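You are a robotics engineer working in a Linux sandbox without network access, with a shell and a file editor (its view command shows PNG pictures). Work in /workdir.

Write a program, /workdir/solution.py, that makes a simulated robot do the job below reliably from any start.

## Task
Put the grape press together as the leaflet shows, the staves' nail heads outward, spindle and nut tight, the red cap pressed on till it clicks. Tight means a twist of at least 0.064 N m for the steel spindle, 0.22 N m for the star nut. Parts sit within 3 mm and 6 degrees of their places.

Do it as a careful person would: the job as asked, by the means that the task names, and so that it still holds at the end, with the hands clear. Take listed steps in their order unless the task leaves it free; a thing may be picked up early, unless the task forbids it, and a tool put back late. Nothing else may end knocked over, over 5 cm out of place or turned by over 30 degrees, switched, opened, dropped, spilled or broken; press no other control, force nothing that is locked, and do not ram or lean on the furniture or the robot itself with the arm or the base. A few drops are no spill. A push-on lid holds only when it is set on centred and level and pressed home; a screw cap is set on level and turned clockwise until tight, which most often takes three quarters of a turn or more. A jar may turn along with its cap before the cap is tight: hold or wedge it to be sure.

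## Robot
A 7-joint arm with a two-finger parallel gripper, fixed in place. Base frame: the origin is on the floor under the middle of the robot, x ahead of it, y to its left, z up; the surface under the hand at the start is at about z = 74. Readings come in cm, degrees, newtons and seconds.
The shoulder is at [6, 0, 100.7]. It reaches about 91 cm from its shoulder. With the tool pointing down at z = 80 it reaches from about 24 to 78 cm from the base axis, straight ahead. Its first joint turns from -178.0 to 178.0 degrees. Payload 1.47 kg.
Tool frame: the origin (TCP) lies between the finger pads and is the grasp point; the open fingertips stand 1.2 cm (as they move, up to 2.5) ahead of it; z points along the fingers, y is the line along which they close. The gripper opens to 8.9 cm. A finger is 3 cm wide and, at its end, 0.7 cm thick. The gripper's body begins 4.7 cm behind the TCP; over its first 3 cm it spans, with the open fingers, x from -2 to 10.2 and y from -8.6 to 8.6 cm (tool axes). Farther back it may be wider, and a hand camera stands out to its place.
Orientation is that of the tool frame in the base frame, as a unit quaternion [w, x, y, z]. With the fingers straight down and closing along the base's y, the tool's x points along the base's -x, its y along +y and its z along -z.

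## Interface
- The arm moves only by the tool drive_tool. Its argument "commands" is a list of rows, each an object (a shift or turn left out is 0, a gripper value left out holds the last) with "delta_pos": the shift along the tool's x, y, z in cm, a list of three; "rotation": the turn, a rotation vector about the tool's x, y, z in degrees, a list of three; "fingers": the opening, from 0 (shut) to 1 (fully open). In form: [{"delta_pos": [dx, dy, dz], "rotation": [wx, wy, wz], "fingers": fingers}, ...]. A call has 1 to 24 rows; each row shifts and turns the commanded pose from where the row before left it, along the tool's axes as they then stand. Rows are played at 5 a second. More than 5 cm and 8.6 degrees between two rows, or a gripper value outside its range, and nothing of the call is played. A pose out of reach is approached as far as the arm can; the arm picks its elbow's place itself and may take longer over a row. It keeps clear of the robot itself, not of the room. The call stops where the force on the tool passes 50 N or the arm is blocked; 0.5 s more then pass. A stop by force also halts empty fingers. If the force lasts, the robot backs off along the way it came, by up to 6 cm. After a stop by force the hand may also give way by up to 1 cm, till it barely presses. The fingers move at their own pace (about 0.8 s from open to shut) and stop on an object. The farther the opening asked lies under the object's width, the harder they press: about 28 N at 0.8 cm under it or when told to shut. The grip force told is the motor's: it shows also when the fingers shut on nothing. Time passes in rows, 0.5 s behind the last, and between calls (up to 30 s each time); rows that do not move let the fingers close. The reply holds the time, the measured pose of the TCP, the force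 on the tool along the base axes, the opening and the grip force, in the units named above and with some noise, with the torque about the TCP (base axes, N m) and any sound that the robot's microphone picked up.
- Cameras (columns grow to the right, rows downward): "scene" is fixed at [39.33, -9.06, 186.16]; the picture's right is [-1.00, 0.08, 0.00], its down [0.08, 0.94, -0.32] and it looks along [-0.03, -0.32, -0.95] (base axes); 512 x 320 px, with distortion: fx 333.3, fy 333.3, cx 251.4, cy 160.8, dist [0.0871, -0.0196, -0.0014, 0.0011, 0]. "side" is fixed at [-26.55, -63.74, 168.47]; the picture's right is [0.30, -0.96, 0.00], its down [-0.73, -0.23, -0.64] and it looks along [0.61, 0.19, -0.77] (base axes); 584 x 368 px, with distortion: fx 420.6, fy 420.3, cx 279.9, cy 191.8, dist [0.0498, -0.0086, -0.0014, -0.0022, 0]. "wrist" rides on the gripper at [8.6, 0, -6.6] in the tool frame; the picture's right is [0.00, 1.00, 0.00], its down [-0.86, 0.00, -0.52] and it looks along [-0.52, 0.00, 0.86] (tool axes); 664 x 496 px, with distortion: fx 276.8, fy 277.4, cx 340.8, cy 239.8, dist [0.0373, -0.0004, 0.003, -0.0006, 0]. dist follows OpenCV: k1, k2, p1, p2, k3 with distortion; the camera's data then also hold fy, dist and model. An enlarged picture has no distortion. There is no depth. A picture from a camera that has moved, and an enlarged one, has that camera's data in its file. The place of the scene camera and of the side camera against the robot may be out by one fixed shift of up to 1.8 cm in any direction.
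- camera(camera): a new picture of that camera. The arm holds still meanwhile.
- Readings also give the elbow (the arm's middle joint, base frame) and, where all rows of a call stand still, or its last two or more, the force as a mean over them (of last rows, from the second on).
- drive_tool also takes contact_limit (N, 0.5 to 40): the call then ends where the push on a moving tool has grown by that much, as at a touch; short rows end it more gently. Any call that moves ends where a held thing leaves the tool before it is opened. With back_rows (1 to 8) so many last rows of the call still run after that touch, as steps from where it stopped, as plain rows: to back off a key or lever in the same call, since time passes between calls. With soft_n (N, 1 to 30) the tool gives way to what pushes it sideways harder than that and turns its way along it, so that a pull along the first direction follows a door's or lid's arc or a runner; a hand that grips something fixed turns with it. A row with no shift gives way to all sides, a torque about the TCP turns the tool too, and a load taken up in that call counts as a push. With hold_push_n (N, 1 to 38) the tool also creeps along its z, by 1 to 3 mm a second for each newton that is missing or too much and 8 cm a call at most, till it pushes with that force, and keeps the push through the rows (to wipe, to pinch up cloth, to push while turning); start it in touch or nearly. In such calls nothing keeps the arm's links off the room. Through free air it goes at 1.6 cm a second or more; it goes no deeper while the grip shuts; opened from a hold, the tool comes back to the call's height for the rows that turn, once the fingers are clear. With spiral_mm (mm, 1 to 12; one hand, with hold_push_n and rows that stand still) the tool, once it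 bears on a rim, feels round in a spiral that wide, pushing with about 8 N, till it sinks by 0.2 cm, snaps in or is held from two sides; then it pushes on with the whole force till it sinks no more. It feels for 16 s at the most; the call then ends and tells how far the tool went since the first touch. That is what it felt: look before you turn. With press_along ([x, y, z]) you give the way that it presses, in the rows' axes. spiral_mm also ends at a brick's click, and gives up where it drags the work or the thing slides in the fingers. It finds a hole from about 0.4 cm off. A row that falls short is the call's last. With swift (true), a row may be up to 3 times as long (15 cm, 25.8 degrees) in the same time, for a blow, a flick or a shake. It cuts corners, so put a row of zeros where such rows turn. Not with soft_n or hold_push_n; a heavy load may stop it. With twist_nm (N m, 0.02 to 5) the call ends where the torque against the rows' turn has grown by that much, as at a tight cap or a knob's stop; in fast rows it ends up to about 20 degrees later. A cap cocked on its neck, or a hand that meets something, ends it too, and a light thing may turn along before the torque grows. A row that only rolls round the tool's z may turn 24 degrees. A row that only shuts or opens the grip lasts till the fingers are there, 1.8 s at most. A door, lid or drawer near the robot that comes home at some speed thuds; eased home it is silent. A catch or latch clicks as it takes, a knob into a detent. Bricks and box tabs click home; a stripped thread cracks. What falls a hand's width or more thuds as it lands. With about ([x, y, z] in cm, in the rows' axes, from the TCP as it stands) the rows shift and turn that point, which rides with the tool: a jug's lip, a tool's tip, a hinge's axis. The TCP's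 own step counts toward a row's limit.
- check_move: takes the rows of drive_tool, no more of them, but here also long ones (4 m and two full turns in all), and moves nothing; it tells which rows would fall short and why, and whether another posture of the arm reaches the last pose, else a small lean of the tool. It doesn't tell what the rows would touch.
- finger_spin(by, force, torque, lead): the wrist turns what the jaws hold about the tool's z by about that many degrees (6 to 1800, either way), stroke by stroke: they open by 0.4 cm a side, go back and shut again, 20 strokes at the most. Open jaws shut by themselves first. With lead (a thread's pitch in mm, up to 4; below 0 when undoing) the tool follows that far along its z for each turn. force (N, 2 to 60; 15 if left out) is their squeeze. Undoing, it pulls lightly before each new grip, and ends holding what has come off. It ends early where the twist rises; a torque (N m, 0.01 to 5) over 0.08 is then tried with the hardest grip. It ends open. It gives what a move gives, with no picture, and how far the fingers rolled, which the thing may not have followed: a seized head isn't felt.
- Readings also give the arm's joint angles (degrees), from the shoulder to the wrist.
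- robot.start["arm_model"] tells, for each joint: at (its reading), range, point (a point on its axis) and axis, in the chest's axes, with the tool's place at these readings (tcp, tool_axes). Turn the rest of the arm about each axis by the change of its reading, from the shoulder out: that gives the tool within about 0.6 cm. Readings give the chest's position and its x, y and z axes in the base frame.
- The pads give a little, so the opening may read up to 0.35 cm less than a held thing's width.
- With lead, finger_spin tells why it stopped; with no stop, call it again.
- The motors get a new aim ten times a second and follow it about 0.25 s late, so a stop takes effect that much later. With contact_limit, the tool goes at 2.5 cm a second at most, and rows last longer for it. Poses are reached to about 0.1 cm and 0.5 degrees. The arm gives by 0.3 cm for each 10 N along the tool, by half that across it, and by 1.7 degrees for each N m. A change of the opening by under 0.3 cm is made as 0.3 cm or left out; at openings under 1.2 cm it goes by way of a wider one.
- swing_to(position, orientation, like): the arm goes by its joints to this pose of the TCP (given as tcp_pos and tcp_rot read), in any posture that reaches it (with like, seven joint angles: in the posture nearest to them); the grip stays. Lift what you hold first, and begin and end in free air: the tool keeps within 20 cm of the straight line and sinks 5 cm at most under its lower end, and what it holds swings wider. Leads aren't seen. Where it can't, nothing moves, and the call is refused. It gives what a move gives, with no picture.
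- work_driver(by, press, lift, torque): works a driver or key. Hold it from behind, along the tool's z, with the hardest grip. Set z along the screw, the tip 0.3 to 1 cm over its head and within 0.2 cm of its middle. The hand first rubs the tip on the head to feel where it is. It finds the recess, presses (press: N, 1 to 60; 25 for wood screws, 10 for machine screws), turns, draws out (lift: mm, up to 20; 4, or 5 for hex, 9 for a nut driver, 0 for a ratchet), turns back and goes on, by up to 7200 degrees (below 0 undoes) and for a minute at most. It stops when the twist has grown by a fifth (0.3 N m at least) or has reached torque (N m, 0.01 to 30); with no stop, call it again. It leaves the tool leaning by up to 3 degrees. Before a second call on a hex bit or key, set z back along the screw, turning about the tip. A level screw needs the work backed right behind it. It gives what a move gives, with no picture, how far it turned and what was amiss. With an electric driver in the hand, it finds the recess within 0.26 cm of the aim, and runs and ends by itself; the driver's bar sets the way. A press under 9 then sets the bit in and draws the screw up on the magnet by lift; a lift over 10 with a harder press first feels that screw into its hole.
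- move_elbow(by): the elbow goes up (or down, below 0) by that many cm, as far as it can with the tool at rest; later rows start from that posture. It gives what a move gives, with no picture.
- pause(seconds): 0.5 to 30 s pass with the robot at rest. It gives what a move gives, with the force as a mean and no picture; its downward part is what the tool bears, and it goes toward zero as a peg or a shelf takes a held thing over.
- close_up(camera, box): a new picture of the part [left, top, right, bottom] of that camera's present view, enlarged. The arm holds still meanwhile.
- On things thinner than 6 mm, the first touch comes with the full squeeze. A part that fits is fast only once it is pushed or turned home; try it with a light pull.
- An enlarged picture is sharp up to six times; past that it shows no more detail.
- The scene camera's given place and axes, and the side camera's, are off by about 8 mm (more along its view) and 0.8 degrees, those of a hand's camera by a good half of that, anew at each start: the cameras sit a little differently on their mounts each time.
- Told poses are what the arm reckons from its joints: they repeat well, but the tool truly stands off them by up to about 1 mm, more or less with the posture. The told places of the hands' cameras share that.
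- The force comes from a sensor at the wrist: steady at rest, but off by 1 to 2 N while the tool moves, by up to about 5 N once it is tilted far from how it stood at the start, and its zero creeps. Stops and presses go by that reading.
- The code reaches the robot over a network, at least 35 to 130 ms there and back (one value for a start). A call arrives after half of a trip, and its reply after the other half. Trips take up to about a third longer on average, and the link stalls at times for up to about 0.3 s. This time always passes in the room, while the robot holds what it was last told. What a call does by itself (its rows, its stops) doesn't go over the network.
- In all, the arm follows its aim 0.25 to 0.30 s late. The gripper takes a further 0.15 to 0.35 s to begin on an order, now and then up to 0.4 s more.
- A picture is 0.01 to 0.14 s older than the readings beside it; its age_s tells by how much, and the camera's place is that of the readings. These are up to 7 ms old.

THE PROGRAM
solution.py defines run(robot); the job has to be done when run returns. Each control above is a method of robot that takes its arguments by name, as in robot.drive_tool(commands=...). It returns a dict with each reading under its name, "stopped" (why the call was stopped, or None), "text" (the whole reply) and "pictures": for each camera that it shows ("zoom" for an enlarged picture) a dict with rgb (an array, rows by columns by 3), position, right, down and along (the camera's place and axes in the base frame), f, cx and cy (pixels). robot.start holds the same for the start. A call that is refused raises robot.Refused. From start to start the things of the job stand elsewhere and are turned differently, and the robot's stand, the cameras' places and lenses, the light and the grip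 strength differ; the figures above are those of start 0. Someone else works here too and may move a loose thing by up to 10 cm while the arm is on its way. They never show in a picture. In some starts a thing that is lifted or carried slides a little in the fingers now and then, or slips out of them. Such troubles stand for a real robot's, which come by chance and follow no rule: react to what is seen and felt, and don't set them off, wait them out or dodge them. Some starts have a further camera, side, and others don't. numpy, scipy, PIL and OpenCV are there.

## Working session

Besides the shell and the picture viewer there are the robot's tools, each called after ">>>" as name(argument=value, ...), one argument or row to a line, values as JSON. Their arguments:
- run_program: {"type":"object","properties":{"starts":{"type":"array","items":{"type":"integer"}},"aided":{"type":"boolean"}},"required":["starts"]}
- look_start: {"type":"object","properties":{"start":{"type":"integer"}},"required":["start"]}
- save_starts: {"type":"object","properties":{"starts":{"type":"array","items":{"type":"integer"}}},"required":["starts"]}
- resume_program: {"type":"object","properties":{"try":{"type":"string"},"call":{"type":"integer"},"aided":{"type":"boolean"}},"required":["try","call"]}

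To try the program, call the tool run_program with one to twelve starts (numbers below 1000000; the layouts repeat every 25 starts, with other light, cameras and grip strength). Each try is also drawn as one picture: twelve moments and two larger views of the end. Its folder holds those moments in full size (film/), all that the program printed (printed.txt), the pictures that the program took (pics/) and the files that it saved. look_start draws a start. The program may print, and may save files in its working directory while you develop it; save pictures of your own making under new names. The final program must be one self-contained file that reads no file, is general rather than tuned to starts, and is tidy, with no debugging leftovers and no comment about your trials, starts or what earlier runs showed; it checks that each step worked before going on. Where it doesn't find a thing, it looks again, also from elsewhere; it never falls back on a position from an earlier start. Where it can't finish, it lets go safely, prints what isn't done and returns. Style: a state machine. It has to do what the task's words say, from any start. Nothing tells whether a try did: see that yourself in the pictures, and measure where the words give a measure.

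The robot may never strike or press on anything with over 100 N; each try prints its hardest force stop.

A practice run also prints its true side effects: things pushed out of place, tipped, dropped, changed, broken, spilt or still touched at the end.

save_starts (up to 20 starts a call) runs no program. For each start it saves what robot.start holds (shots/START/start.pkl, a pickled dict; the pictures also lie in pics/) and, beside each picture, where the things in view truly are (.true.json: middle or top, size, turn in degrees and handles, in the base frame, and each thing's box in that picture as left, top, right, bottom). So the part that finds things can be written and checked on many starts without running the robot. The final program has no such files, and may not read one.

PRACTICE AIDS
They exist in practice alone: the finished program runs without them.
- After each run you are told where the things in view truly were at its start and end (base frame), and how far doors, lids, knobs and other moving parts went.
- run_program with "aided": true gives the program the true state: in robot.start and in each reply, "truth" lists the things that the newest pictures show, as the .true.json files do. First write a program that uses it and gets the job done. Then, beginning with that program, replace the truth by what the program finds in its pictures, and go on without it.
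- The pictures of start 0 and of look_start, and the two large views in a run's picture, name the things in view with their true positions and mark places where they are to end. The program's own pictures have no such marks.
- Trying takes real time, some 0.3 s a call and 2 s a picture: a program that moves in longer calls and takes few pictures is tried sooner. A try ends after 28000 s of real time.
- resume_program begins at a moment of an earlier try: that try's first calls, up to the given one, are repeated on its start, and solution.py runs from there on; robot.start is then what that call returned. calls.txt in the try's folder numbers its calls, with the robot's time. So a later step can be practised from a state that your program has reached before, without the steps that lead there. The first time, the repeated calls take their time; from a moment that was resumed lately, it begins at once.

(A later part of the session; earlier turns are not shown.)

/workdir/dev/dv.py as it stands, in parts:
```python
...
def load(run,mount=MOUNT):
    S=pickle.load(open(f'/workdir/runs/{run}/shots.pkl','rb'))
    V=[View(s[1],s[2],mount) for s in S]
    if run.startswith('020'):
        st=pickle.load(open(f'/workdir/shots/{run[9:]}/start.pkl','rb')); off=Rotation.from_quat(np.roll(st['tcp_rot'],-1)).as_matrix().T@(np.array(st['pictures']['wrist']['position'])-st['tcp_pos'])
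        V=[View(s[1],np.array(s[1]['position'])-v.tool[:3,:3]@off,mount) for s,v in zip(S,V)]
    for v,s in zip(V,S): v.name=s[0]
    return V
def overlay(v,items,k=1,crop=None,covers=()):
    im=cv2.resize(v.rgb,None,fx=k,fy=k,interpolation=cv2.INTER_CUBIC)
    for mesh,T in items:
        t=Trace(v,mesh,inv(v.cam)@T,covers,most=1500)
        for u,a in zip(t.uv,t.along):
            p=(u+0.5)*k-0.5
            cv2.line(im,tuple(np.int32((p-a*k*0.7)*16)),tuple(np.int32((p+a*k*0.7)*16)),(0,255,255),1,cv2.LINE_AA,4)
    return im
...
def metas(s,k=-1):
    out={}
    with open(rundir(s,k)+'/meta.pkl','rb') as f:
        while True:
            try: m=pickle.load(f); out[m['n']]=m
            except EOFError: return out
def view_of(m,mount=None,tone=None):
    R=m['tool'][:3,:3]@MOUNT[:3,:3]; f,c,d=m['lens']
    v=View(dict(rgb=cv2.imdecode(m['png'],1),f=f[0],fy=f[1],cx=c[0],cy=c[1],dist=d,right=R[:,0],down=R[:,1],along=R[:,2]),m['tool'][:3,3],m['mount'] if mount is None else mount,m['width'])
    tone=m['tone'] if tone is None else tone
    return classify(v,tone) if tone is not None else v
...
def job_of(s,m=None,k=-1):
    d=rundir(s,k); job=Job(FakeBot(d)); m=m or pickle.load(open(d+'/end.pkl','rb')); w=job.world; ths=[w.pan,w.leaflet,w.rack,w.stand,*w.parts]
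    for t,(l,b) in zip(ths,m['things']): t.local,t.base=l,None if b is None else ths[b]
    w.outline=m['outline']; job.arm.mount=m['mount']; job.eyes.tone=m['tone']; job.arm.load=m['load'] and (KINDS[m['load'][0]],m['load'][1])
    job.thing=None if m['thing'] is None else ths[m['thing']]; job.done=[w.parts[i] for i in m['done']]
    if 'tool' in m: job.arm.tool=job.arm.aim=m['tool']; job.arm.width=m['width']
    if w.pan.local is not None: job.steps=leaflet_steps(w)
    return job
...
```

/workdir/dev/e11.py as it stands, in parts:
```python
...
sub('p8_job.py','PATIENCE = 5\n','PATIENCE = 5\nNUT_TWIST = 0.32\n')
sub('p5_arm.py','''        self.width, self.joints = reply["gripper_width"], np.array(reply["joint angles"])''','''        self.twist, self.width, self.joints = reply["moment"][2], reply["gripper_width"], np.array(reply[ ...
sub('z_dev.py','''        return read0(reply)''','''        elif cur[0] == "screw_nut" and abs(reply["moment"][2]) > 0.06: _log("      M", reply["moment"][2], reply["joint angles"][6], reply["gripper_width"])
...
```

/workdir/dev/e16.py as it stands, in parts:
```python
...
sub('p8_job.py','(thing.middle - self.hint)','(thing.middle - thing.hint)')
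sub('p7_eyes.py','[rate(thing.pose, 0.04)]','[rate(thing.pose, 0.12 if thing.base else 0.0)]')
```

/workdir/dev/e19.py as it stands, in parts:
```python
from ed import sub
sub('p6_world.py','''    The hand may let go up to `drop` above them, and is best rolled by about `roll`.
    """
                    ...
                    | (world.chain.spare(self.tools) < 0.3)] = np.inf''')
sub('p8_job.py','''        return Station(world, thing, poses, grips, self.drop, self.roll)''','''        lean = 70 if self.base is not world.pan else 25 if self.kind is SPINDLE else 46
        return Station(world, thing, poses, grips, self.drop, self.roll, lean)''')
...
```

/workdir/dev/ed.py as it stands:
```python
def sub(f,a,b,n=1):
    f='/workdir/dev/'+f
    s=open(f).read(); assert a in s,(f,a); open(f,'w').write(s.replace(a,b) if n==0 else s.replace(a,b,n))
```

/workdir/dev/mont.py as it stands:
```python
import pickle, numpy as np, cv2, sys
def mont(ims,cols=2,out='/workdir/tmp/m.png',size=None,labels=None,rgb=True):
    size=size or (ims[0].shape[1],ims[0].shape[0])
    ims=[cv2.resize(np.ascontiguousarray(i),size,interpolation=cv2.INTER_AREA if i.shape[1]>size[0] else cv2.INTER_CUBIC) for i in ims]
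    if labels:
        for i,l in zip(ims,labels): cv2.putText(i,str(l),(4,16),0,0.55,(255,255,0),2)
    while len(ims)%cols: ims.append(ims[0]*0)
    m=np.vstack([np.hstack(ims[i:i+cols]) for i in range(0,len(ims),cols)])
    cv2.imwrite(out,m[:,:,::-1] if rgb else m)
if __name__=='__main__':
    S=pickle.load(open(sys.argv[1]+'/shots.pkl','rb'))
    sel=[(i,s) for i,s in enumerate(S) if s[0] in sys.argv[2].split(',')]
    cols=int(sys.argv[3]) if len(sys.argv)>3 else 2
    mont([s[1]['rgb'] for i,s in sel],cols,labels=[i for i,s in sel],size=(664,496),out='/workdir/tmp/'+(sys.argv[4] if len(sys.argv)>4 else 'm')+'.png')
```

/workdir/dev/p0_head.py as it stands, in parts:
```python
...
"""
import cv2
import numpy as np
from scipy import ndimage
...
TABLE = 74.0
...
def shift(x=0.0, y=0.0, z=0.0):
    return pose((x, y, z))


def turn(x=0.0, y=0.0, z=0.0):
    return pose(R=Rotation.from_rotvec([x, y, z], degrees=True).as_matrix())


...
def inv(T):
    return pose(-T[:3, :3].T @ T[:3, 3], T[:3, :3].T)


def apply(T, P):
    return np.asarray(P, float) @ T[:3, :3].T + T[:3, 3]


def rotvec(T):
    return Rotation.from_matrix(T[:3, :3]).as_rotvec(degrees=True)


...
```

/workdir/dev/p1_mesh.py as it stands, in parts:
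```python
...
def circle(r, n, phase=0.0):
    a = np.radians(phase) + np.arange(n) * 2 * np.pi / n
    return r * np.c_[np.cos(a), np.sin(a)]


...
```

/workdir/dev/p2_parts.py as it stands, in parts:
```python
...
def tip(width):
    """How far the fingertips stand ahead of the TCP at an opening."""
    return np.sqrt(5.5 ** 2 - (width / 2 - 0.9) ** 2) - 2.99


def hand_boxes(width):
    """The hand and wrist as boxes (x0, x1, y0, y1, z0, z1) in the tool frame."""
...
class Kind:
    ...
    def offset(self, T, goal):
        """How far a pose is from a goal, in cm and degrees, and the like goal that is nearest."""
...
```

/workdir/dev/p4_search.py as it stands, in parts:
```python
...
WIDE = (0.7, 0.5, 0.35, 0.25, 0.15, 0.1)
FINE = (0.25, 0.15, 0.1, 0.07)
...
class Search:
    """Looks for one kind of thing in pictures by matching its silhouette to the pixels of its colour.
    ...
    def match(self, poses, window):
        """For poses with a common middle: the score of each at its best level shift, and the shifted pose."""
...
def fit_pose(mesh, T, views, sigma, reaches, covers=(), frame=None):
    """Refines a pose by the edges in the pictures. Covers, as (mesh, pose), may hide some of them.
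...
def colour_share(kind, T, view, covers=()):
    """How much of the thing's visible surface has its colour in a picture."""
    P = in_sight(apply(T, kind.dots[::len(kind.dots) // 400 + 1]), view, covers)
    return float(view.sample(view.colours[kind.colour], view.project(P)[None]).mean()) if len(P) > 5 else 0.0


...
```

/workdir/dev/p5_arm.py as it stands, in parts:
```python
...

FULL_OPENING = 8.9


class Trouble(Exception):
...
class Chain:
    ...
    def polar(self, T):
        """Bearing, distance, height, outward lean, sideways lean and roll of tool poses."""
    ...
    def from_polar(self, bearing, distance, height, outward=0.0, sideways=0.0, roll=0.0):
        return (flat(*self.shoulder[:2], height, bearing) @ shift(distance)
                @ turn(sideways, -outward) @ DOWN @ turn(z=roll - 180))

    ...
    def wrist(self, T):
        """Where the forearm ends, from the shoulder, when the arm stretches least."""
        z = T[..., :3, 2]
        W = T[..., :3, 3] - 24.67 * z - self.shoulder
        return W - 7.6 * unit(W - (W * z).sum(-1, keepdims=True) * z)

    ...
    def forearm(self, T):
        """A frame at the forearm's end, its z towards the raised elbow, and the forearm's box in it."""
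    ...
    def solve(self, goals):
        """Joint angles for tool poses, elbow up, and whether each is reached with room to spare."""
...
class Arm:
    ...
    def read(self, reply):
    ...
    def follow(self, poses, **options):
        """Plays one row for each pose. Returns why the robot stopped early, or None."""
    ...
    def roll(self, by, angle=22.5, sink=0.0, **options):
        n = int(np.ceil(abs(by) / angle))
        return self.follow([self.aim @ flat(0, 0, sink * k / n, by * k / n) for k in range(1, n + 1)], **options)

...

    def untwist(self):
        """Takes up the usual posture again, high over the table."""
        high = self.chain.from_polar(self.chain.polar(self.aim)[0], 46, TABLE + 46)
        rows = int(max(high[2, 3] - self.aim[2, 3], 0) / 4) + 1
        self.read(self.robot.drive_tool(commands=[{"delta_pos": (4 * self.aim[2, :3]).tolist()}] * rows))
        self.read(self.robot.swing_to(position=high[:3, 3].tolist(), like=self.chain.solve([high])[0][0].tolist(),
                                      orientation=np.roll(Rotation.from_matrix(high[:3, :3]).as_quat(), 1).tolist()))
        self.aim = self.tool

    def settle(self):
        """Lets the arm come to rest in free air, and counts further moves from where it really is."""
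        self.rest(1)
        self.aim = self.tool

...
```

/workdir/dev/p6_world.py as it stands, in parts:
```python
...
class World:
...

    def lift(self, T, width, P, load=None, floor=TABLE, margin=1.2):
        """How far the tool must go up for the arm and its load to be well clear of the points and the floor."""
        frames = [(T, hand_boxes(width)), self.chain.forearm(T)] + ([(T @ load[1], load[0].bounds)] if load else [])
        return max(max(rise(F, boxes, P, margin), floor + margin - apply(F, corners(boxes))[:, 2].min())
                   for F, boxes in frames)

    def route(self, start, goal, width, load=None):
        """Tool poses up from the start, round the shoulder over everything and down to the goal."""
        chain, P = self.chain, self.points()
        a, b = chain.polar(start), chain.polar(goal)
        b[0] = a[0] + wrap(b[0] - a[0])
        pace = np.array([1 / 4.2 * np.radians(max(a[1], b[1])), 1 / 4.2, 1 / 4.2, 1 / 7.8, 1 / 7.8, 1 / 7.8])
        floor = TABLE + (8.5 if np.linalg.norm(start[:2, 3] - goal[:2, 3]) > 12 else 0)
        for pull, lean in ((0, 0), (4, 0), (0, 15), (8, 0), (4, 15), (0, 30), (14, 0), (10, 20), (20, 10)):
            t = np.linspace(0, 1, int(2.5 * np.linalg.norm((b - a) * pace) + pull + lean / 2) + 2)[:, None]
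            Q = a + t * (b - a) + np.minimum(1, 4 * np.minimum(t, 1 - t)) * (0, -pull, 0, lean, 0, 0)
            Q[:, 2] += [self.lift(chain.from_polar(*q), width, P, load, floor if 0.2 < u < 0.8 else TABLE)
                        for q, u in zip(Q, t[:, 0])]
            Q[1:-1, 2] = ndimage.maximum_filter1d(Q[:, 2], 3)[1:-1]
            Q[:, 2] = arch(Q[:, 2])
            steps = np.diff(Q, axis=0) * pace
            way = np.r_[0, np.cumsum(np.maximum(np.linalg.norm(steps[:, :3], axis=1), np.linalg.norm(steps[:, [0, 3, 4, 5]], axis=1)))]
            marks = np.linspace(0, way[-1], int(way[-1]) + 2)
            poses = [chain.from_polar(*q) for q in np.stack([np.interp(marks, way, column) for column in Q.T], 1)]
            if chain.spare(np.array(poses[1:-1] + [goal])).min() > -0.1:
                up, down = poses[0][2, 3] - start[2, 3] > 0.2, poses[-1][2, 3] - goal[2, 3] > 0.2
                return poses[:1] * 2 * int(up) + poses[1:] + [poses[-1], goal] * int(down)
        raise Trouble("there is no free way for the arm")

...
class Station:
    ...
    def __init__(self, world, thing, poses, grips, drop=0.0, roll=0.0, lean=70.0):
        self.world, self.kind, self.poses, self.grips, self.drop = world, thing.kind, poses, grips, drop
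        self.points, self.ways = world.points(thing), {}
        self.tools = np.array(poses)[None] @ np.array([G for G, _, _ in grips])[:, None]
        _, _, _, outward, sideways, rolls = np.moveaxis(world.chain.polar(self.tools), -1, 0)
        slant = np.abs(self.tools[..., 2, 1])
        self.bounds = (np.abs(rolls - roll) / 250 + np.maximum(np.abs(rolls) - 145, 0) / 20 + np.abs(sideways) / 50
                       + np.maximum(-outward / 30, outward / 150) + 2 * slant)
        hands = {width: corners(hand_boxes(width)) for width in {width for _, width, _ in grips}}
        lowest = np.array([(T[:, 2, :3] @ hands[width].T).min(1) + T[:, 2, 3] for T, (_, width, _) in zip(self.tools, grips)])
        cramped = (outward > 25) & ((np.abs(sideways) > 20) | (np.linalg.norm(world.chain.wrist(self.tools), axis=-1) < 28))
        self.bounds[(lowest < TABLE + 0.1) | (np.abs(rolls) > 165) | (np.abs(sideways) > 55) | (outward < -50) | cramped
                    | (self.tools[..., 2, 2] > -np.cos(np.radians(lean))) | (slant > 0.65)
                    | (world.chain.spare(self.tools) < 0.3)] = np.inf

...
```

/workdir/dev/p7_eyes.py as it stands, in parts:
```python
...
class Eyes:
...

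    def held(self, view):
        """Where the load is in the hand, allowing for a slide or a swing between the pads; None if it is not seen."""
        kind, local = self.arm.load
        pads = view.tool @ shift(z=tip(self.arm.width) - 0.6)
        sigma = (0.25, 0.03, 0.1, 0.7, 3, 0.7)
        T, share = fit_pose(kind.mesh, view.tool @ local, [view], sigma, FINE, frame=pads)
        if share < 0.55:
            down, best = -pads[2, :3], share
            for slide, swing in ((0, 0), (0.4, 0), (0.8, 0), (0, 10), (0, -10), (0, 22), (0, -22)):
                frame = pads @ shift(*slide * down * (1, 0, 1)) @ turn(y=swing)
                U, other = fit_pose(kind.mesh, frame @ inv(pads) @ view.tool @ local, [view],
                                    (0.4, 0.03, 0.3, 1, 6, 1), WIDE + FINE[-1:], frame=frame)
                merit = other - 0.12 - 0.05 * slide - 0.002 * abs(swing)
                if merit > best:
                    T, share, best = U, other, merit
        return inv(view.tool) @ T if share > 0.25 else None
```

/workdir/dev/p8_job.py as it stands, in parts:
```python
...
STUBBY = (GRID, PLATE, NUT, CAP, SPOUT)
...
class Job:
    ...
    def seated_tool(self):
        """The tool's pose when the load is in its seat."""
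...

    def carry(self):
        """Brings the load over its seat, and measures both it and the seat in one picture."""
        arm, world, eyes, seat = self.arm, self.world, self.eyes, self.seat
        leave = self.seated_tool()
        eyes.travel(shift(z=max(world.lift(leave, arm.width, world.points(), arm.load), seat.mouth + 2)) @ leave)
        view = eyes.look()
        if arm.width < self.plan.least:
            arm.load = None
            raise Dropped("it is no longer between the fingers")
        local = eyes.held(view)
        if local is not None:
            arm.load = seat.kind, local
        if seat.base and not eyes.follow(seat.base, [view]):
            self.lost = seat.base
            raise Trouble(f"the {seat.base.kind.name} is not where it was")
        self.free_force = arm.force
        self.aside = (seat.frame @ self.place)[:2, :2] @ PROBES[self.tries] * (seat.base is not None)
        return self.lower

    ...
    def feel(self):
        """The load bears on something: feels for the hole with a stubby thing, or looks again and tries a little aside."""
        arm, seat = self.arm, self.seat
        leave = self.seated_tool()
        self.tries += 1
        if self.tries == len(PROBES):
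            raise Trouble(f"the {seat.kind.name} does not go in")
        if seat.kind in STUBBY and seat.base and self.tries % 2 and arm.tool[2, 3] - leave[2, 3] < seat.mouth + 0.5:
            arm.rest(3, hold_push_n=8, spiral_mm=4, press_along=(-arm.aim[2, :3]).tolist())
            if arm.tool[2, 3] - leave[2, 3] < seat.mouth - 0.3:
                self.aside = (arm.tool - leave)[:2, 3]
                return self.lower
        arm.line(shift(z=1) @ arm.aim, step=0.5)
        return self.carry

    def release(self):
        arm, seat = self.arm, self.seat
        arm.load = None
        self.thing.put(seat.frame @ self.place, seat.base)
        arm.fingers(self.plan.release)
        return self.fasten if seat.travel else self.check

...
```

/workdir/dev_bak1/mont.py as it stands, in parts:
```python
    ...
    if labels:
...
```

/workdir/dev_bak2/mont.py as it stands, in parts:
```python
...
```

View /workdir/tmp/m.png

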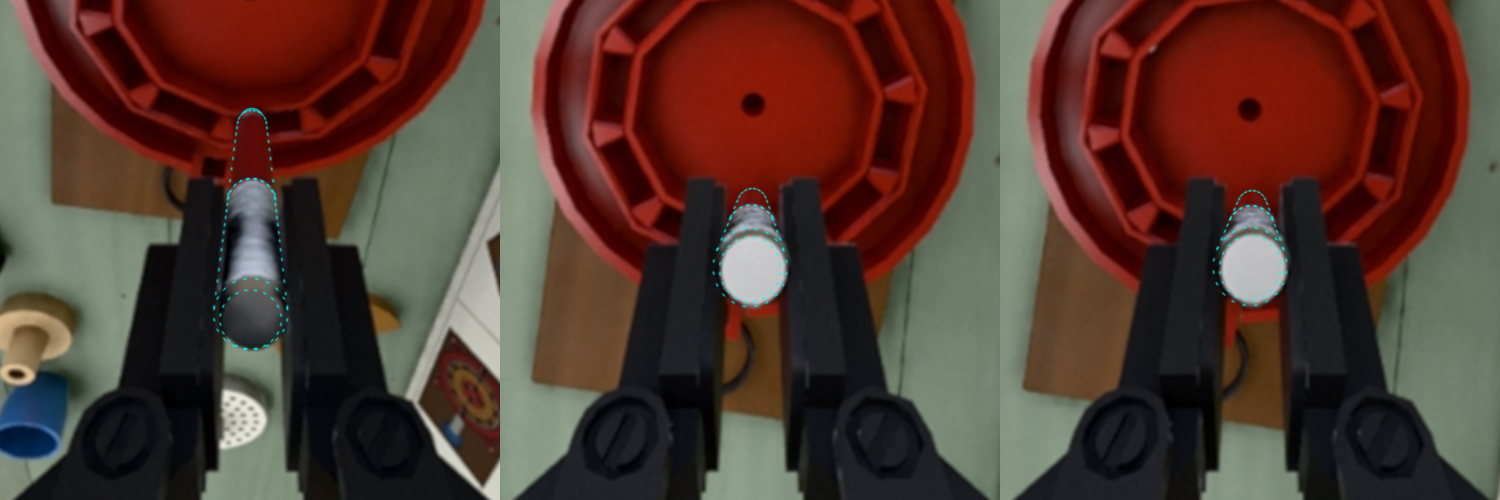

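```bash
cd /workdir/dev; cat > /tmp/e1.py <<'E'
from ed import sub
sub('p7_eyes.py','''            for slide, swing in ((0, 0), (0.4, 0), (0.8, 0), (0, 10), (0, -10), (0, 22), (0, -22)):
                frame = pads @ shift(*slide * down * (1, 0, 1)) @ turn(y=swing)
                U, other = fit_pose(kind.mesh, frame @ inv(pads) @ view.tool @ local, [view],
''','''            for slide, swing in product(np.arange(0, min(kind.radius / 3, 2) + 0.5, 0.45), (0, -10, 10, -22, 22, -35, 35)):
                frame = pads @ turn(y=swing)
                U, other = fit_pose(kind.mesh, frame @ shift(*slide * down * (1, 0, 1)) @ inv(pads) @ view.tool @ local, [view],
''')
sub('p0_head.py','import cv2\n','from itertools import product\n\nimport cv2\n')
sub('p6_world.py','''        frames = [(T, hand_boxes(width)), self.chain.forearm(T)] + ([(T @ load[1], load[0].bounds)] if load else [])
''','''        frames = [(T, hand_boxes(width)), self.chain.forearm(T)]
        if load:
            frames.append((shift(z=-sag) @ T @ load[1], load[0].bounds))
''')
sub('p6_world.py','''floor=TABLE, margin=1.2):
        """How far the tool must go up for the arm and its load to be well clear of the points and the floor."""''',
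'''floor=TABLE, sag=0.0, margin=1.2):
        """How far the tool must go up for the arm and its load, hanging lower by `sag`, to clear the points and the floor."""''')
sub('p6_world.py','''        floor = TABLE + (8.5 if np.linalg.norm(start[:2, 3] - goal[:2, 3]) > 12 else 0)
        for pull, lean in ((0, 0), (4, 0), (0, 15), (8, 0), (4, 15), (0, 30), (14, 0), (10, 20), (20, 10)):
            t = np.linspace(0, 1, int(2.5 * np.linalg.norm((b - a) * pace) + pull + lean / 2) + 2)[:, None]
            Q = a + t * (b - a) + np.minimum(1, 4 * np.minimum(t, 1 - t)) * (0, -pull, 0, lean, 0, 0)
            Q[:, 2] += [self.lift(chain.from_polar(*q), width, P, load, floor if 0.2 < u < 0.8 else TABLE)
                        for q, u in zip(Q, t[:, 0])]
''','''        far = np.linalg.norm(start[:2, 3] - goal[:2, 3]) > 12
        for pull, lean in ((0, 0), (4, 0), (0, 15), (8, 0), (4, 15), (0, 30), (14, 0), (10, 20), (20, 10)):
            t = np.linspace(0, 1, int(2.5 * np.linalg.norm((b - a) * pace) + pull + lean / 2) + 2)
            Q = a + np.outer(t, b - a) + np.outer(np.minimum(1, 4 * np.minimum(t, 1 - t)), (0, -pull, 0, lean, 0, 0))
            if max(a[3], b[3]) > STRAIGHT_WRIST and max(abs(a[4]), abs(b[4])) > 13:
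                Q[:, 3:5] = np.transpose([np.interp(t, (0, 0.5, 1), (a[k], via, b[k])) for k, via in ((3, 12), (4, 0))])
            Q[:, 2] += [self.lift(chain.from_polar(*q), width, P, load, TABLE + 7 * (far and 0.2 < u < 0.8), 1.6 * (far and u < 0.9))
                        for q, u in zip(Q, t)]
''')
sub('p6_world.py','''        self.bounds = (np.abs(rolls - roll) / 250 + np.maximum(np.abs(rolls) - 145, 0) / 20 + np.abs(sideways) / 50
''','''        last_joint = np.abs(rolls - sideways * (1 + np.minimum(outward, 20) / 40))
        self.bounds = (np.abs(rolls - roll) / 250 + np.maximum(last_joint - 145, 0) / 20 + np.abs(sideways) / 50
''')
sub('p6_world.py','''        cramped = (outward > 25) & ((np.abs(sideways) > 20) | (np.linalg.norm(world.chain.wrist(self.tools), axis=-1) < 28))
        self.bounds[(lowest < TABLE + 0.1) | (np.abs(rolls) > 165) | (np.abs(sideways) > 55) | (outward < -50) | cramped
''','''        span = np.linalg.norm(world.chain.wrist(self.tools), axis=-1)
        cramped = (outward > STRAIGHT_WRIST) & ((np.abs(sideways) > 13) | (span < 28 + 6 * (outward > 42)))
        self.bounds[(lowest < TABLE + 0.1) | (np.maximum(np.abs(rolls), last_joint) > 165) | (np.abs(sideways) > 55) | (outward < -50) | cramped
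''')
sub('p5_arm.py','FULL_OPENING = 8.9\n','FULL_OPENING = 8.9\nSTRAIGHT_WRIST = 23  # from this outward lean on, a sideways lean would swing the wrist round\n')
s=open('p5_arm.py').read()
a=s.index('    def untwist(self):'); b=s.index('    def settle(self):')
s=s[:a]+'''    def untwist(self):
        """Takes up the usual posture again, high over the table, where shoulder and wrist are straight and turn freely."""
        high = self.chain.from_polar(self.chain.polar(self.aim)[0], 52, TABLE + 44, 38)
        rows = int((high[2, 3] - self.aim[2, 3]) / 4)
        if rows > 0:
            self.read(self.robot.drive_tool(commands=[{"delta_pos": (4 * self.aim[2, :3]).tolist()}] * rows))
        for like in (self.joints, self.chain.solve([high])[0][0]):
            self.aim = self.tool
            self.read(self.robot.swing_to(position=high[:3, 3].tolist(), like=like.tolist(),
                                          orientation=np.roll(Rotation.from_matrix(high[:3, :3]).as_quat(), 1).tolist()))
        self.aim = self.tool

'''+s[b:]
open('p5_arm.py','w').write(s)
sub('p8_job.py','''        if local is not None:
            arm.load = seat.kind, local
''','''        if local is not None:
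            arm.load = seat.kind, local
        if np.linalg.norm(rotvec(inv(leave) @ self.seated_tool())) > 10:
            return self.feel
''')
sub('p8_job.py','''        if seat.kind in STUBBY and seat.base''','''        if seat.base is self.world.stand and arm.tool[2, 3] - leave[2, 3] < seat.mouth - 0.7 and self.tries < 6:
            return self.stir
        if seat.kind in STUBBY and seat.base''')
sub('p8_job.py','''    def release(self):
''','''    def stir(self):
        """The spindle's shoulder bears on the stand: narrowing circles of its stub draw the stand right under it."""
        arm = self.arm
        centre = shift(z=0.35) @ arm.tool
        arm.follow([centre] + [shift(*circle(r, 1, 30 * k)[0]) @ centre for k, r in enumerate(np.linspace(0.22, 0.08, 84))] + [centre])
        self.aside = (centre - self.seated_tool())[:2, 3]
        return self.lower

    def release(self):
''')
E
PYTHONPATH=. python /tmp/e1.py; grep -n "def circle" -A4 p1_mesh.py; python - <<'E'
from dv import *
job=job_of('024_start3'); c=job.arm.chain
for d,z,l in ((52,118,38),(50,118,35),(52,118,42),(54,116,40)): print(c.solve([c.from_polar(0,d,z,l)])[0].round())
# hijack test of the wider in-hand search
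import glob
for d in sorted(glob.glob('/workdir/runs/02[2-5]_start*')):
    run=d.split('/')[-1]; M=metas(run); out=[]
    for n,m in M.items():
        if m['state']=='carry' and m['load'] and M[n-1]['state']!='carry':
            job=job_of(run,m); v=view_of(m); kind,local=job.arm.load
            U=job.eyes.held(v)
            if U is None: out.append(f'{n}:{kind.name} None'); continue
            gap,ang,_=kind.offset(U,local)
            if gap>0.35 or ang>5: out.append(f'{n}:{kind.name} {gap:.2f} {ang:.0f}')
    if out: print(run,out)
E
```

```text
24:def circle(r, n, phase=0.0):
25-    a = np.radians(phase) + np.arange(n) * 2 * np.pi / n
26-    return r * np.c_[np.cos(a), np.sin(a)]
27-
28-
[[ -0. -18.   0. 117.  -0.  43.  -0.]]
[[ -0. -20.   0. 117.  -0.  49.  -0.]]
[[ -0. -20.   0. 121.  -0.  37.  -0.]]
[[ -0. -16.   0. 119.  -0.  37.  -0.]]
022_start9 ['16:stave 0.46 1', '40:stave 1.81 10', '43:stave 1.46 0']
023_start8 ['70:spout 1.27 9']
023_start9 ['60:stave 1.51 1', '89:spout 0.87 7']
024_start11 ['84:cup 0.27 10', '97:cup 0.23 7', '133:cup 0.35 10']
024_start2 ['13:spout 0.14 6']
024_start3 ['13:spout 0.43 4']
024_start6 ['77:cup 0.26 10', '103:cup 0.41 10', '116:cup 0.27 10']
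024_start8 ['24:spindle 0.82 1', '32:spindle 0.22 8']
025_start32 ['27:spindle 2.32 25']
025_start34 ['21:spindle 0.34 22']
```

```bash
cd /workdir/dev; cat > t32.py <<'E'
from dv import *
ims=[]
for run,n in (('022_start9',16),('022_start9',40),('022_start9',43),('023_start8',70),('023_start9',60),('023_start9',89),('024_start11',84),('024_start3',13),('024_start8',24),('025_start32',27)):
    m=metas(run)[n]; job=job_of(run,m); v=view_of(m); kind,local=job.arm.load
    U=job.eyes.held(v); pads=v.tool@shift(z=1.8)
    f=lambda L:(fit_pose(kind.mesh,v.tool@L,[v],(0.25, 0.03, 0.1, 0.7, 3, 0.7),FINE,frame=pads)[1],colour_share(kind,v.tool@L,v),Search(kind,[v]).match([v.tool@L],0)[0][0])
    print(run,n,kind.name,np.array(f(local)).round(2),np.array(f(U)).round(2))
    im=overlay(v,[(kind.mesh,v.tool@U)],2); ims.append(cv2.getRectSubPix(im,(320,480),(680,520)))
mont(ims,5)
E
python t32.py
```

```text
022_start9 16 stave [0.51 0.87 0.63] [0.67 0.93 0.71]
022_start9 40 stave [0.52 0.58 0.43] [0.84 0.7  0.39]
022_start9 43 stave [0.48 0.62 0.37] [0.81 0.71 0.41]
023_start8 70 spout [0.46 0.92 0.85] [0.66 0.94 0.71]
023_start9 60 stave [0.41 0.59 0.37] [0.86 0.71 0.41]
023_start9 89 spout [0.42 0.94 0.9 ] [0.6  0.98 0.78]
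024_start11 84 cup [0.39 0.89 0.92] [0.86 0.88 0.95]
024_start3 13 spout [0.5  0.82 0.75] [0.71 0.85 0.85]
024_start8 24 spindle [0.51 0.43 0.32] [0.71 0.42 0.16]
025_start32 27 spindle [0.28 0.21 0.33] [0.84 0.33 0.55]
```

View /workdir/tmp/m.png

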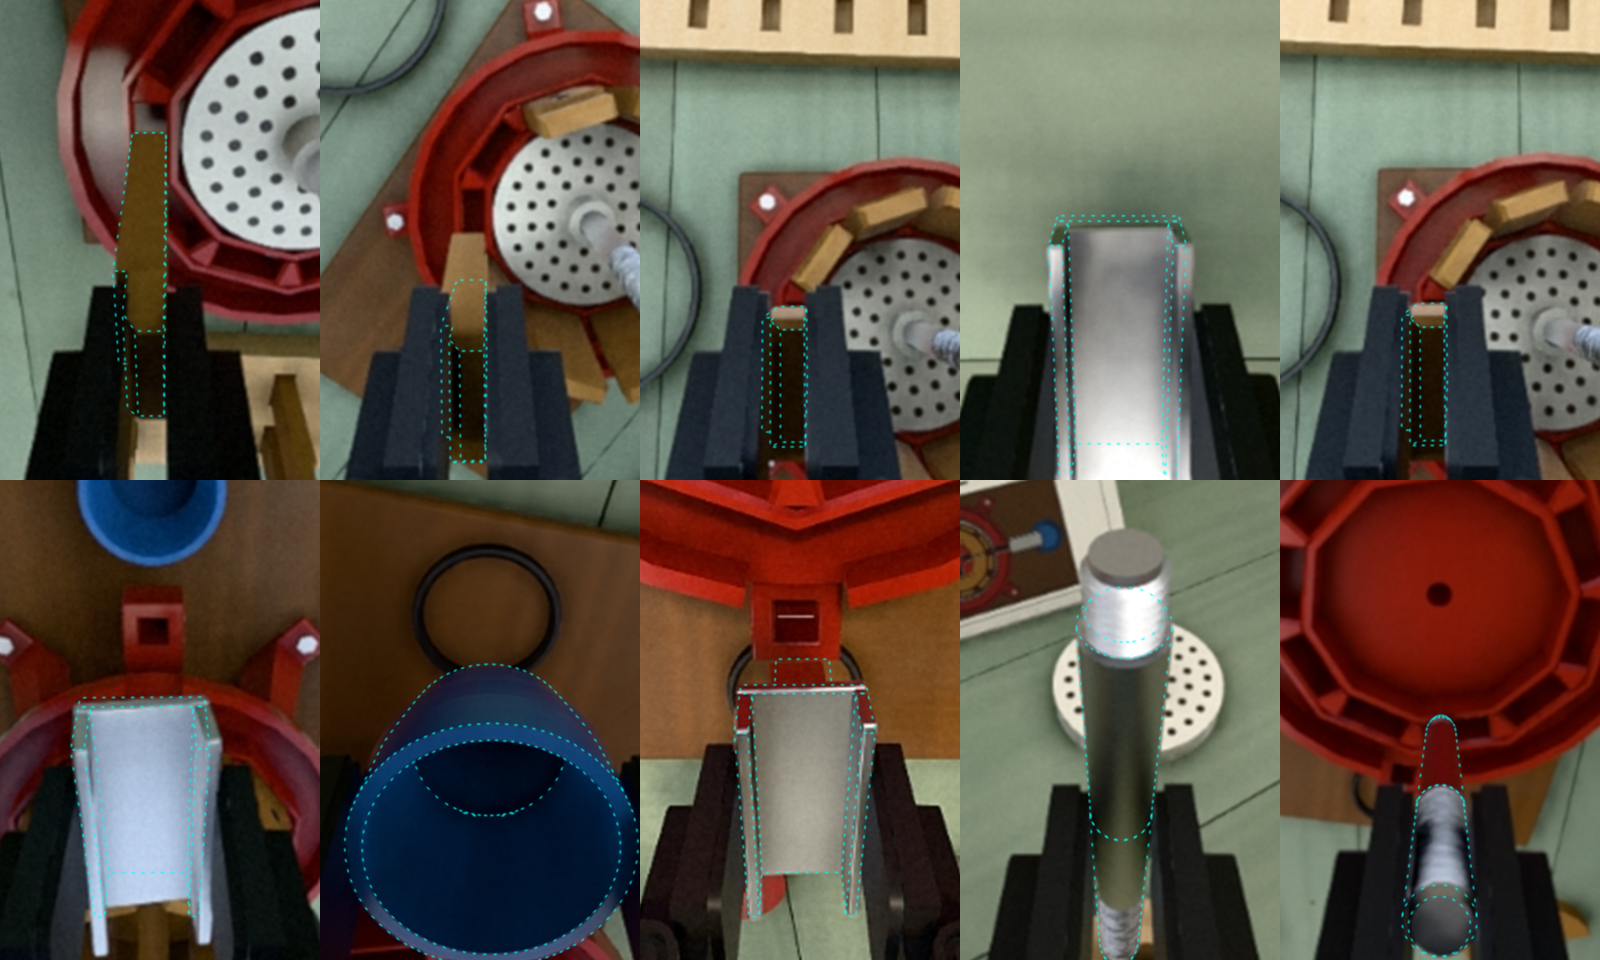

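```bash
cd /workdir/dev; python - <<'E'
s=open('p7_eyes.py').read()
a=s.index('    def held(self, view):')
s=s[:a]+'''    def held(self, view, in_doubt):
        """Where the load is in the hand, allowing for a slide or a swing between the pads; None if it is not seen."""
        kind, start = self.arm.load[0], view.tool @ self.arm.load[1]
        pads = view.tool @ shift(z=tip(self.arm.width) - 0.6)
        T, share = fit_pose(kind.mesh, start, [view], (0.25, 0.03, 0.1, 0.7, 3, 0.7), FINE, frame=pads)
        if share < (0.55 if in_doubt else 0.35):
            down, best = -pads[2, :3] * (1, 0, 1), share
            for slide, swing in product(np.arange(0, 2.5, 0.45), (0, -10, 10, -22, 22, -35, 35)):
                frame = pads @ turn(y=swing)
                U, other = fit_pose(kind.mesh, frame @ shift(*slide * down) @ inv(pads) @ start, [view],
                                    (0.4, 0.03, 0.3, 1, 6, 1), WIDE + FINE[-1:], frame=frame)
                x, y, z = apply(inv(pads) @ U, kind.dots).T
                gripped = np.abs(y[(np.abs(x) < 1.4) & (z < 0.1)]).max(initial=0) > self.arm.width / 2 - 0.1
                merit = other - 0.12 - 0.1 * np.linalg.norm((inv(pads) @ U @ inv(start) @ pads)[:3, 3]) - 0.002 * abs(swing)
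                if gripped and merit > best:
                    T, share, best = U, other, merit
        return inv(view.tool) @ T if share > 0.25 else None
'''
open('p7_eyes.py','w').write(s)
from ed import sub
sub('p8_job.py','eyes.held(view)','eyes.held(view, self.tries >= 2)')
sub('p8_job.py','''        if np.linalg.norm(rotvec(inv(leave) @ self.seated_tool())) > 10:
            return self.feel
''','''        if np.linalg.norm(rotvec(inv(leave) @ self.seated_tool())) > 10:
            return self.feel
''')
sub('p5_arm.py','52, TABLE + 44, 38)','58, TABLE + 40, 50)')
E
python - <<'E'
from dv import *
job=job_of('024_start3'); c=job.arm.chain
for d,z,l in ((58,114,50),(60,112,50),(62,112,55),(62,110,50),(58,108,45)): print(c.solve([c.from_polar(0,d,z,l)])[0].round())
for run,n in (('022_start9',16),('022_start9',40),('022_start9',43),('023_start8',70),('023_start9',60),('023_start9',89),('024_start11',84),('024_start3',13),('024_start8',24),('025_start32',27)):
    m=metas(run)[n]; job=job_of(run,m); v=view_of(m); kind,local=job.arm.load
    print(run,n,kind.name,[np.round(kind.offset(job.eyes.held(v,d),local)[:2],2) for d in (False,True)])
E
```

```text
[[ -0. -11.   0. 124.  -0.  17.  -0.]]
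[[ -0.  -6.   0. 123.  -0.  13.   0.]]
[[ -0.  -3.   0. 122.  -0.   5.   0.]]
[[ -0.  -1.   0. 121.  -0.  11.   0.]]
[[ -0.  -7.   0. 127.  -0.  15.  -0.]]
022_start9 16 stave [array([0.1 , 1.18]), array([0.1 , 1.18])]
022_start9 40 stave [array([0.01, 0.54]), array([0.01, 0.54])]
022_start9 43 stave [array([0.04, 0.32]), array([0.04, 0.32])]
023_start8 70 spout [array([0.18, 0.43]), array([0.18, 0.43])]
023_start9 60 stave [array([0.02, 0.04]), array([0.02, 0.04])]
023_start9 89 spout [array([0.04, 0.86]), array([0.04, 0.86])]
024_start11 84 cup [array([0.17, 0.85]), array([0.27, 9.54])]
024_start3 13 spout [array([0.06, 0.18]), array([0.43, 3.54])]
024_start8 24 spindle [array([0.07, 0.21]), array([0.12, 1.24])]
025_start32 27 spindle [array([ 2.32, 24.81]), array([ 2.32, 24.81])]
```

```bash
cd /workdir/dev && ls -la && wc -l p*.py && cat build.sh && cat t28.py
```

```text
total 464
drwxr-xr-x  2 agent agent  4096 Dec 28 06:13 .
drwxr-xr-x 11 agent agent  4096 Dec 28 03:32 ..
-rwxr-xr-x  1 agent agent   273 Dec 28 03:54 build.sh
-rw-r--r--  1 agent agent  6126 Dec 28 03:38 dv.py
-rw-r--r--  1 agent agent  1366 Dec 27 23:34 e1.py
-rw-r--r--  1 agent agent  4541 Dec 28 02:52 e10.py
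-rw-r--r--  1 agent agent  6749 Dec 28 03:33 e11.py
-rw-r--r--  1 agent agent  3435 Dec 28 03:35 e12.py
-rw-r--r--  1 agent agent  7713 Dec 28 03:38 e13.py
-rw-r--r--  1 agent agent   653 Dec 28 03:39 e14.py
-rw-r--r--  1 agent agent 18953 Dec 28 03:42 e15.py
-rw-r--r--  1 agent agent  1453 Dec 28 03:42 e16.py
-rw-r--r--  1 agent agent   307 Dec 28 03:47 e17.py
-rw-r--r--  1 agent agent  6180 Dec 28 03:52 e18.py
-rw-r--r--  1 agent agent  3727 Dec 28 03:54 e19.py
-rw-r--r--  1 agent agent  2031 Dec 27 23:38 e2.py
-rw-r--r--  1 agent agent  1861 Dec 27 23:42 e3.py
-rw-r--r--  1 agent agent  1005 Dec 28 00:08 e4.py
-rw-r--r--  1 agent agent  3125 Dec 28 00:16 e5.py
-rw-r--r--  1 agent agent  1574 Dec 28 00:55 e6.py
-rw-r--r--  1 agent agent   949 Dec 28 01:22 e7.py
-rw-r--r--  1 agent agent  1121 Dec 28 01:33 e8.py
-rw-r--r--  1 agent agent  1588 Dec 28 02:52 e9.py
-rw-r--r--  1 agent agent   151 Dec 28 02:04 ed.py
-rw-r--r--  1 agent agent  1053 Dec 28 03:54 ev.py
-rw-r--r--  1 agent agent  1047 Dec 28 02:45 lg.py
-rw-r--r--  1 agent agent  5477 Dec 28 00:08 lib0.py
-rw-r--r--  1 agent agent  3874 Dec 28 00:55 lib1.py
-rwxr-xr-x  1 agent agent   226 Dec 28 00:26 look.sh
-rw-r--r--  1 agent agent   897 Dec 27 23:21 m1.py
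-rw-r--r--  1 agent agent  2405 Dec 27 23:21 m2.py
-rw-r--r--  1 agent agent   903 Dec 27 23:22 m3.py
-rw-r--r--  1 agent agent  5020 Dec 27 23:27 m4.py
-rw-r--r--  1 agent agent   730 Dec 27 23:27 m5.py
-rw-r--r--  1 agent agent  3486 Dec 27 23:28 m6.py
-rw-r--r--  1 agent agent  1394 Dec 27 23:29 m7.py
-rw-r--r--  1 agent agent   959 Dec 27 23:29 m8.py
-rw-r--r--  1 agent agent   606 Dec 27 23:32 m9.py
-rw-r--r--  1 agent agent   932 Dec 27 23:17 mont.py
-rw-r--r--  1 agent agent  1587 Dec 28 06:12 p0_head.py
-rw-r--r--  1 agent agent  4430 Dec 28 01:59 p1_mesh.py
-rw-r--r--  1 agent agent 12029 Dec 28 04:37 p2_parts.py
-rw-r--r--  1 agent agent  7686 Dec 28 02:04 p3_view.py
-rw-r--r--  1 agent agent 16440 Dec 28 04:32 p4_search.py
-rw-r--r--  1 agent agent  9547 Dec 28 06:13 p5_arm.py
-rw-r--r--  1 agent agent 14839 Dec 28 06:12 p6_world.py
-rw-r--r--  1 agent agent  8396 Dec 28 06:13 p7_eyes.py
-rw-r--r--  1 agent agent 32658 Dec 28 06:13 p8_job.py
-rw-r--r--  1 agent agent  1449 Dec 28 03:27 st.py
-rw-r--r--  1 agent agent   621 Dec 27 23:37 t1.py
-rw-r--r--  1 agent agent  1036 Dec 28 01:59 t10.py
-rw-r--r--  1 agent agent   794 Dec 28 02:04 t11.py
-rw-r--r--  1 agent agent   554 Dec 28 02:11 t12.py
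-rw-r--r--  1 agent agent  2011 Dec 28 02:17 t13.py
-rw-r--r--  1 agent agent   727 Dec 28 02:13 t14.py
-rw-r--r--  1 agent agent   721 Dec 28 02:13 t15.py
-rw-r--r--  1 agent agent   658 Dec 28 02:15 t16.py
-rw-r--r--  1 agent agent   326 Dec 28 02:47 t17.py
-rw-r--r--  1 agent agent   561 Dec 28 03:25 t18.py
-rw-r--r--  1 agent agent   292 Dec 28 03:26 t19.py
-rw-r--r--  1 agent agent   216 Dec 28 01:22 t2.py
-rw-r--r--  1 agent agent   673 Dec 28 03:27 t20.py
-rw-r--r--  1 agent agent  2277 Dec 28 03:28 t21.py
-rw-r--r--  1 agent agent   805 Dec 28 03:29 t22.py
-rw-r--r--  1 agent agent   821 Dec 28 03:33 t23.py
-rw-r--r--  1 agent agent  1187 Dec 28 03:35 t24.py
-rw-r--r--  1 agent agent   248 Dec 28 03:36 t25.py
-rw-r--r--  1 agent agent   633 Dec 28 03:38 t26.py
-rw-r--r--  1 agent agent   316 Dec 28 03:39 t27.py
-rw-r--r--  1 agent agent  2640 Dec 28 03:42 t28.py
-rw-r--r--  1 agent agent   518 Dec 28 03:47 t29.py
-rw-r--r--  1 agent agent   752 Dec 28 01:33 t3.py
-rw-r--r--  1 agent agent   943 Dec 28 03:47 t30.py
-rw-r--r--  1 agent agent   924 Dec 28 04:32 t31.py
-rw-r--r--  1 agent agent   711 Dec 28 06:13 t32.py
-rw-r--r--  1 agent agent   152 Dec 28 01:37 t4.py
-rw-r--r--  1 agent agent   671 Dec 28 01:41 t5.py
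-rw-r--r--  1 agent agent  1616 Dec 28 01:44 t6.py
-rw-r--r--  1 agent agent   502 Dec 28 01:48 t7.py
-rw-r--r--  1 agent agent   307 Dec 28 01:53 t8.py
-rw-r--r--  1 agent agent   514 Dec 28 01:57 t9.py
-rw-r--r--  1 agent agent  6457 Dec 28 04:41 z_dev.py
    73 p0_head.py
   112 p1_mesh.py
   202 p2_parts.py
   152 p3_view.py
   300 p4_search.py
   190 p5_arm.py
   271 p6_world.py
   149 p7_eyes.py
   655 p8_job.py
  2104 total
#!/bin/bash
cd /workdir/dev
if [ "$1" = final ]; then cat p[0-9]_*.py > ../solution.py; else cat p[0-9]_*.py > ../solution.py; sed "s/__STOP__/${1:-None}/; s/__SCRIPT__/${2:-None}/" z_dev.py >> ../solution.py; fi
python -m py_compile ../solution.py && wc -l ../solution.py
from dv import *
import time
RUNS={s:(f'023_start{s}' if s!=4 else '022_start4') for s in range(12)}
def fresh(s):
    M=metas(RUNS[s]); n=min(k for k in M if M[k]['state'] not in('survey','calibrate','identify'))
    job=job_of(RUNS[s],M[n]); job.restart=job.choose; w=job.world
    if s==3: w.parts[4].put(next(m['things'][8][0] for m in M.values() if m['things'][8][0] is not None))
    if s in (2,6,11):
        ns=[n for n in M if M[n]['state']=='examine' and M[n]['thing']==13][-3:]; j=job_of(RUNS[s],M[ns[-1]]); th=j.world.parts[9]
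        w.parts[9].put(j.eyes.make_out(th,j.eyes.searcher(th,[view_of(M[n]) for n in ns]),[th.middle]))
    return job
def dry(job,upto=99,verbose=False):
    w=job.world; c=w.chain; at=c.from_polar(job.bearing,40,112,31); out=[]
    while len(job.done)<min(upto,len(job.steps)):
        t=time.time()
        for p in w.parts: p.doubtful=False
        try:
            st=job.choose()
            while st.__name__ not in('approach','find','let_go'): st=st()
            if st.__name__!='approach': out.append(st.__name__.upper()+' '+job.thing.kind.name); break
            p,th,seat=job.plan,job.thing,job.seat
            hover=w.hover(p.take,p.opening); w.route(hover,shift(z=max(w.lift(p.take,p.opening,w.points()),2))@p.take,p.opening)
            r=w.route(at,hover,p.opening)
            if th is w.pan: out.append(f'SLIDE {np.linalg.norm((p.leave-p.take)[:2,3]):.1f}'); th.put(p.target); job.moves=0; at=p.leave; continue
            th.put(None); load=(th.kind,inv(p.grip))
            r=w.route(shift(z=2)@p.take,shift(z=max(w.lift(p.leave,p.width,w.points(),load),seat.mouth+2))@p.leave,p.width,load)
            th.put(shift(z=-seat.travel)@p.target,seat.base); at=shift(z=6)@p.leave
            a,b=c.polar(p.take).round().astype(int),c.polar(p.leave).round().astype(int)
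            out.append(th.kind.name.split()[-1][:4]+('' if seat.base is w.pan else '>'+(seat.base.kind.name if seat.base else '%d'%tilt_of(p.target)))+('~' if p.loose else '')+(f'(w{p.width:.1f} {a[3]},{a[4]}|{b[3]},{b[4]})' if verbose or max(abs(np.r_[a[3:5],b[3:5]]))>3 else '')+(f'[{time.time()-t:.0f}s]' if time.time()-t>6 else ''))
            if seat.base is w.pan: job.done.append(th); job.moves=0
            if job.moves>5: out.append('LOOP'); break
        except Trouble as e: out.append(f'TROUBLE {e} [{time.time()-t:.0f}s]'); break
    return out
if __name__=='__main__':
  for n in map(int,sys.argv[1:]):
    t=time.time(); job=fresh(n); print(n,round(float(job.world.chain.distance(job.world.pan.pose)),1),' '.join(dry(job)).replace('stav stav stav stav stav','5st'),round(time.time()-t),flush=True)
```

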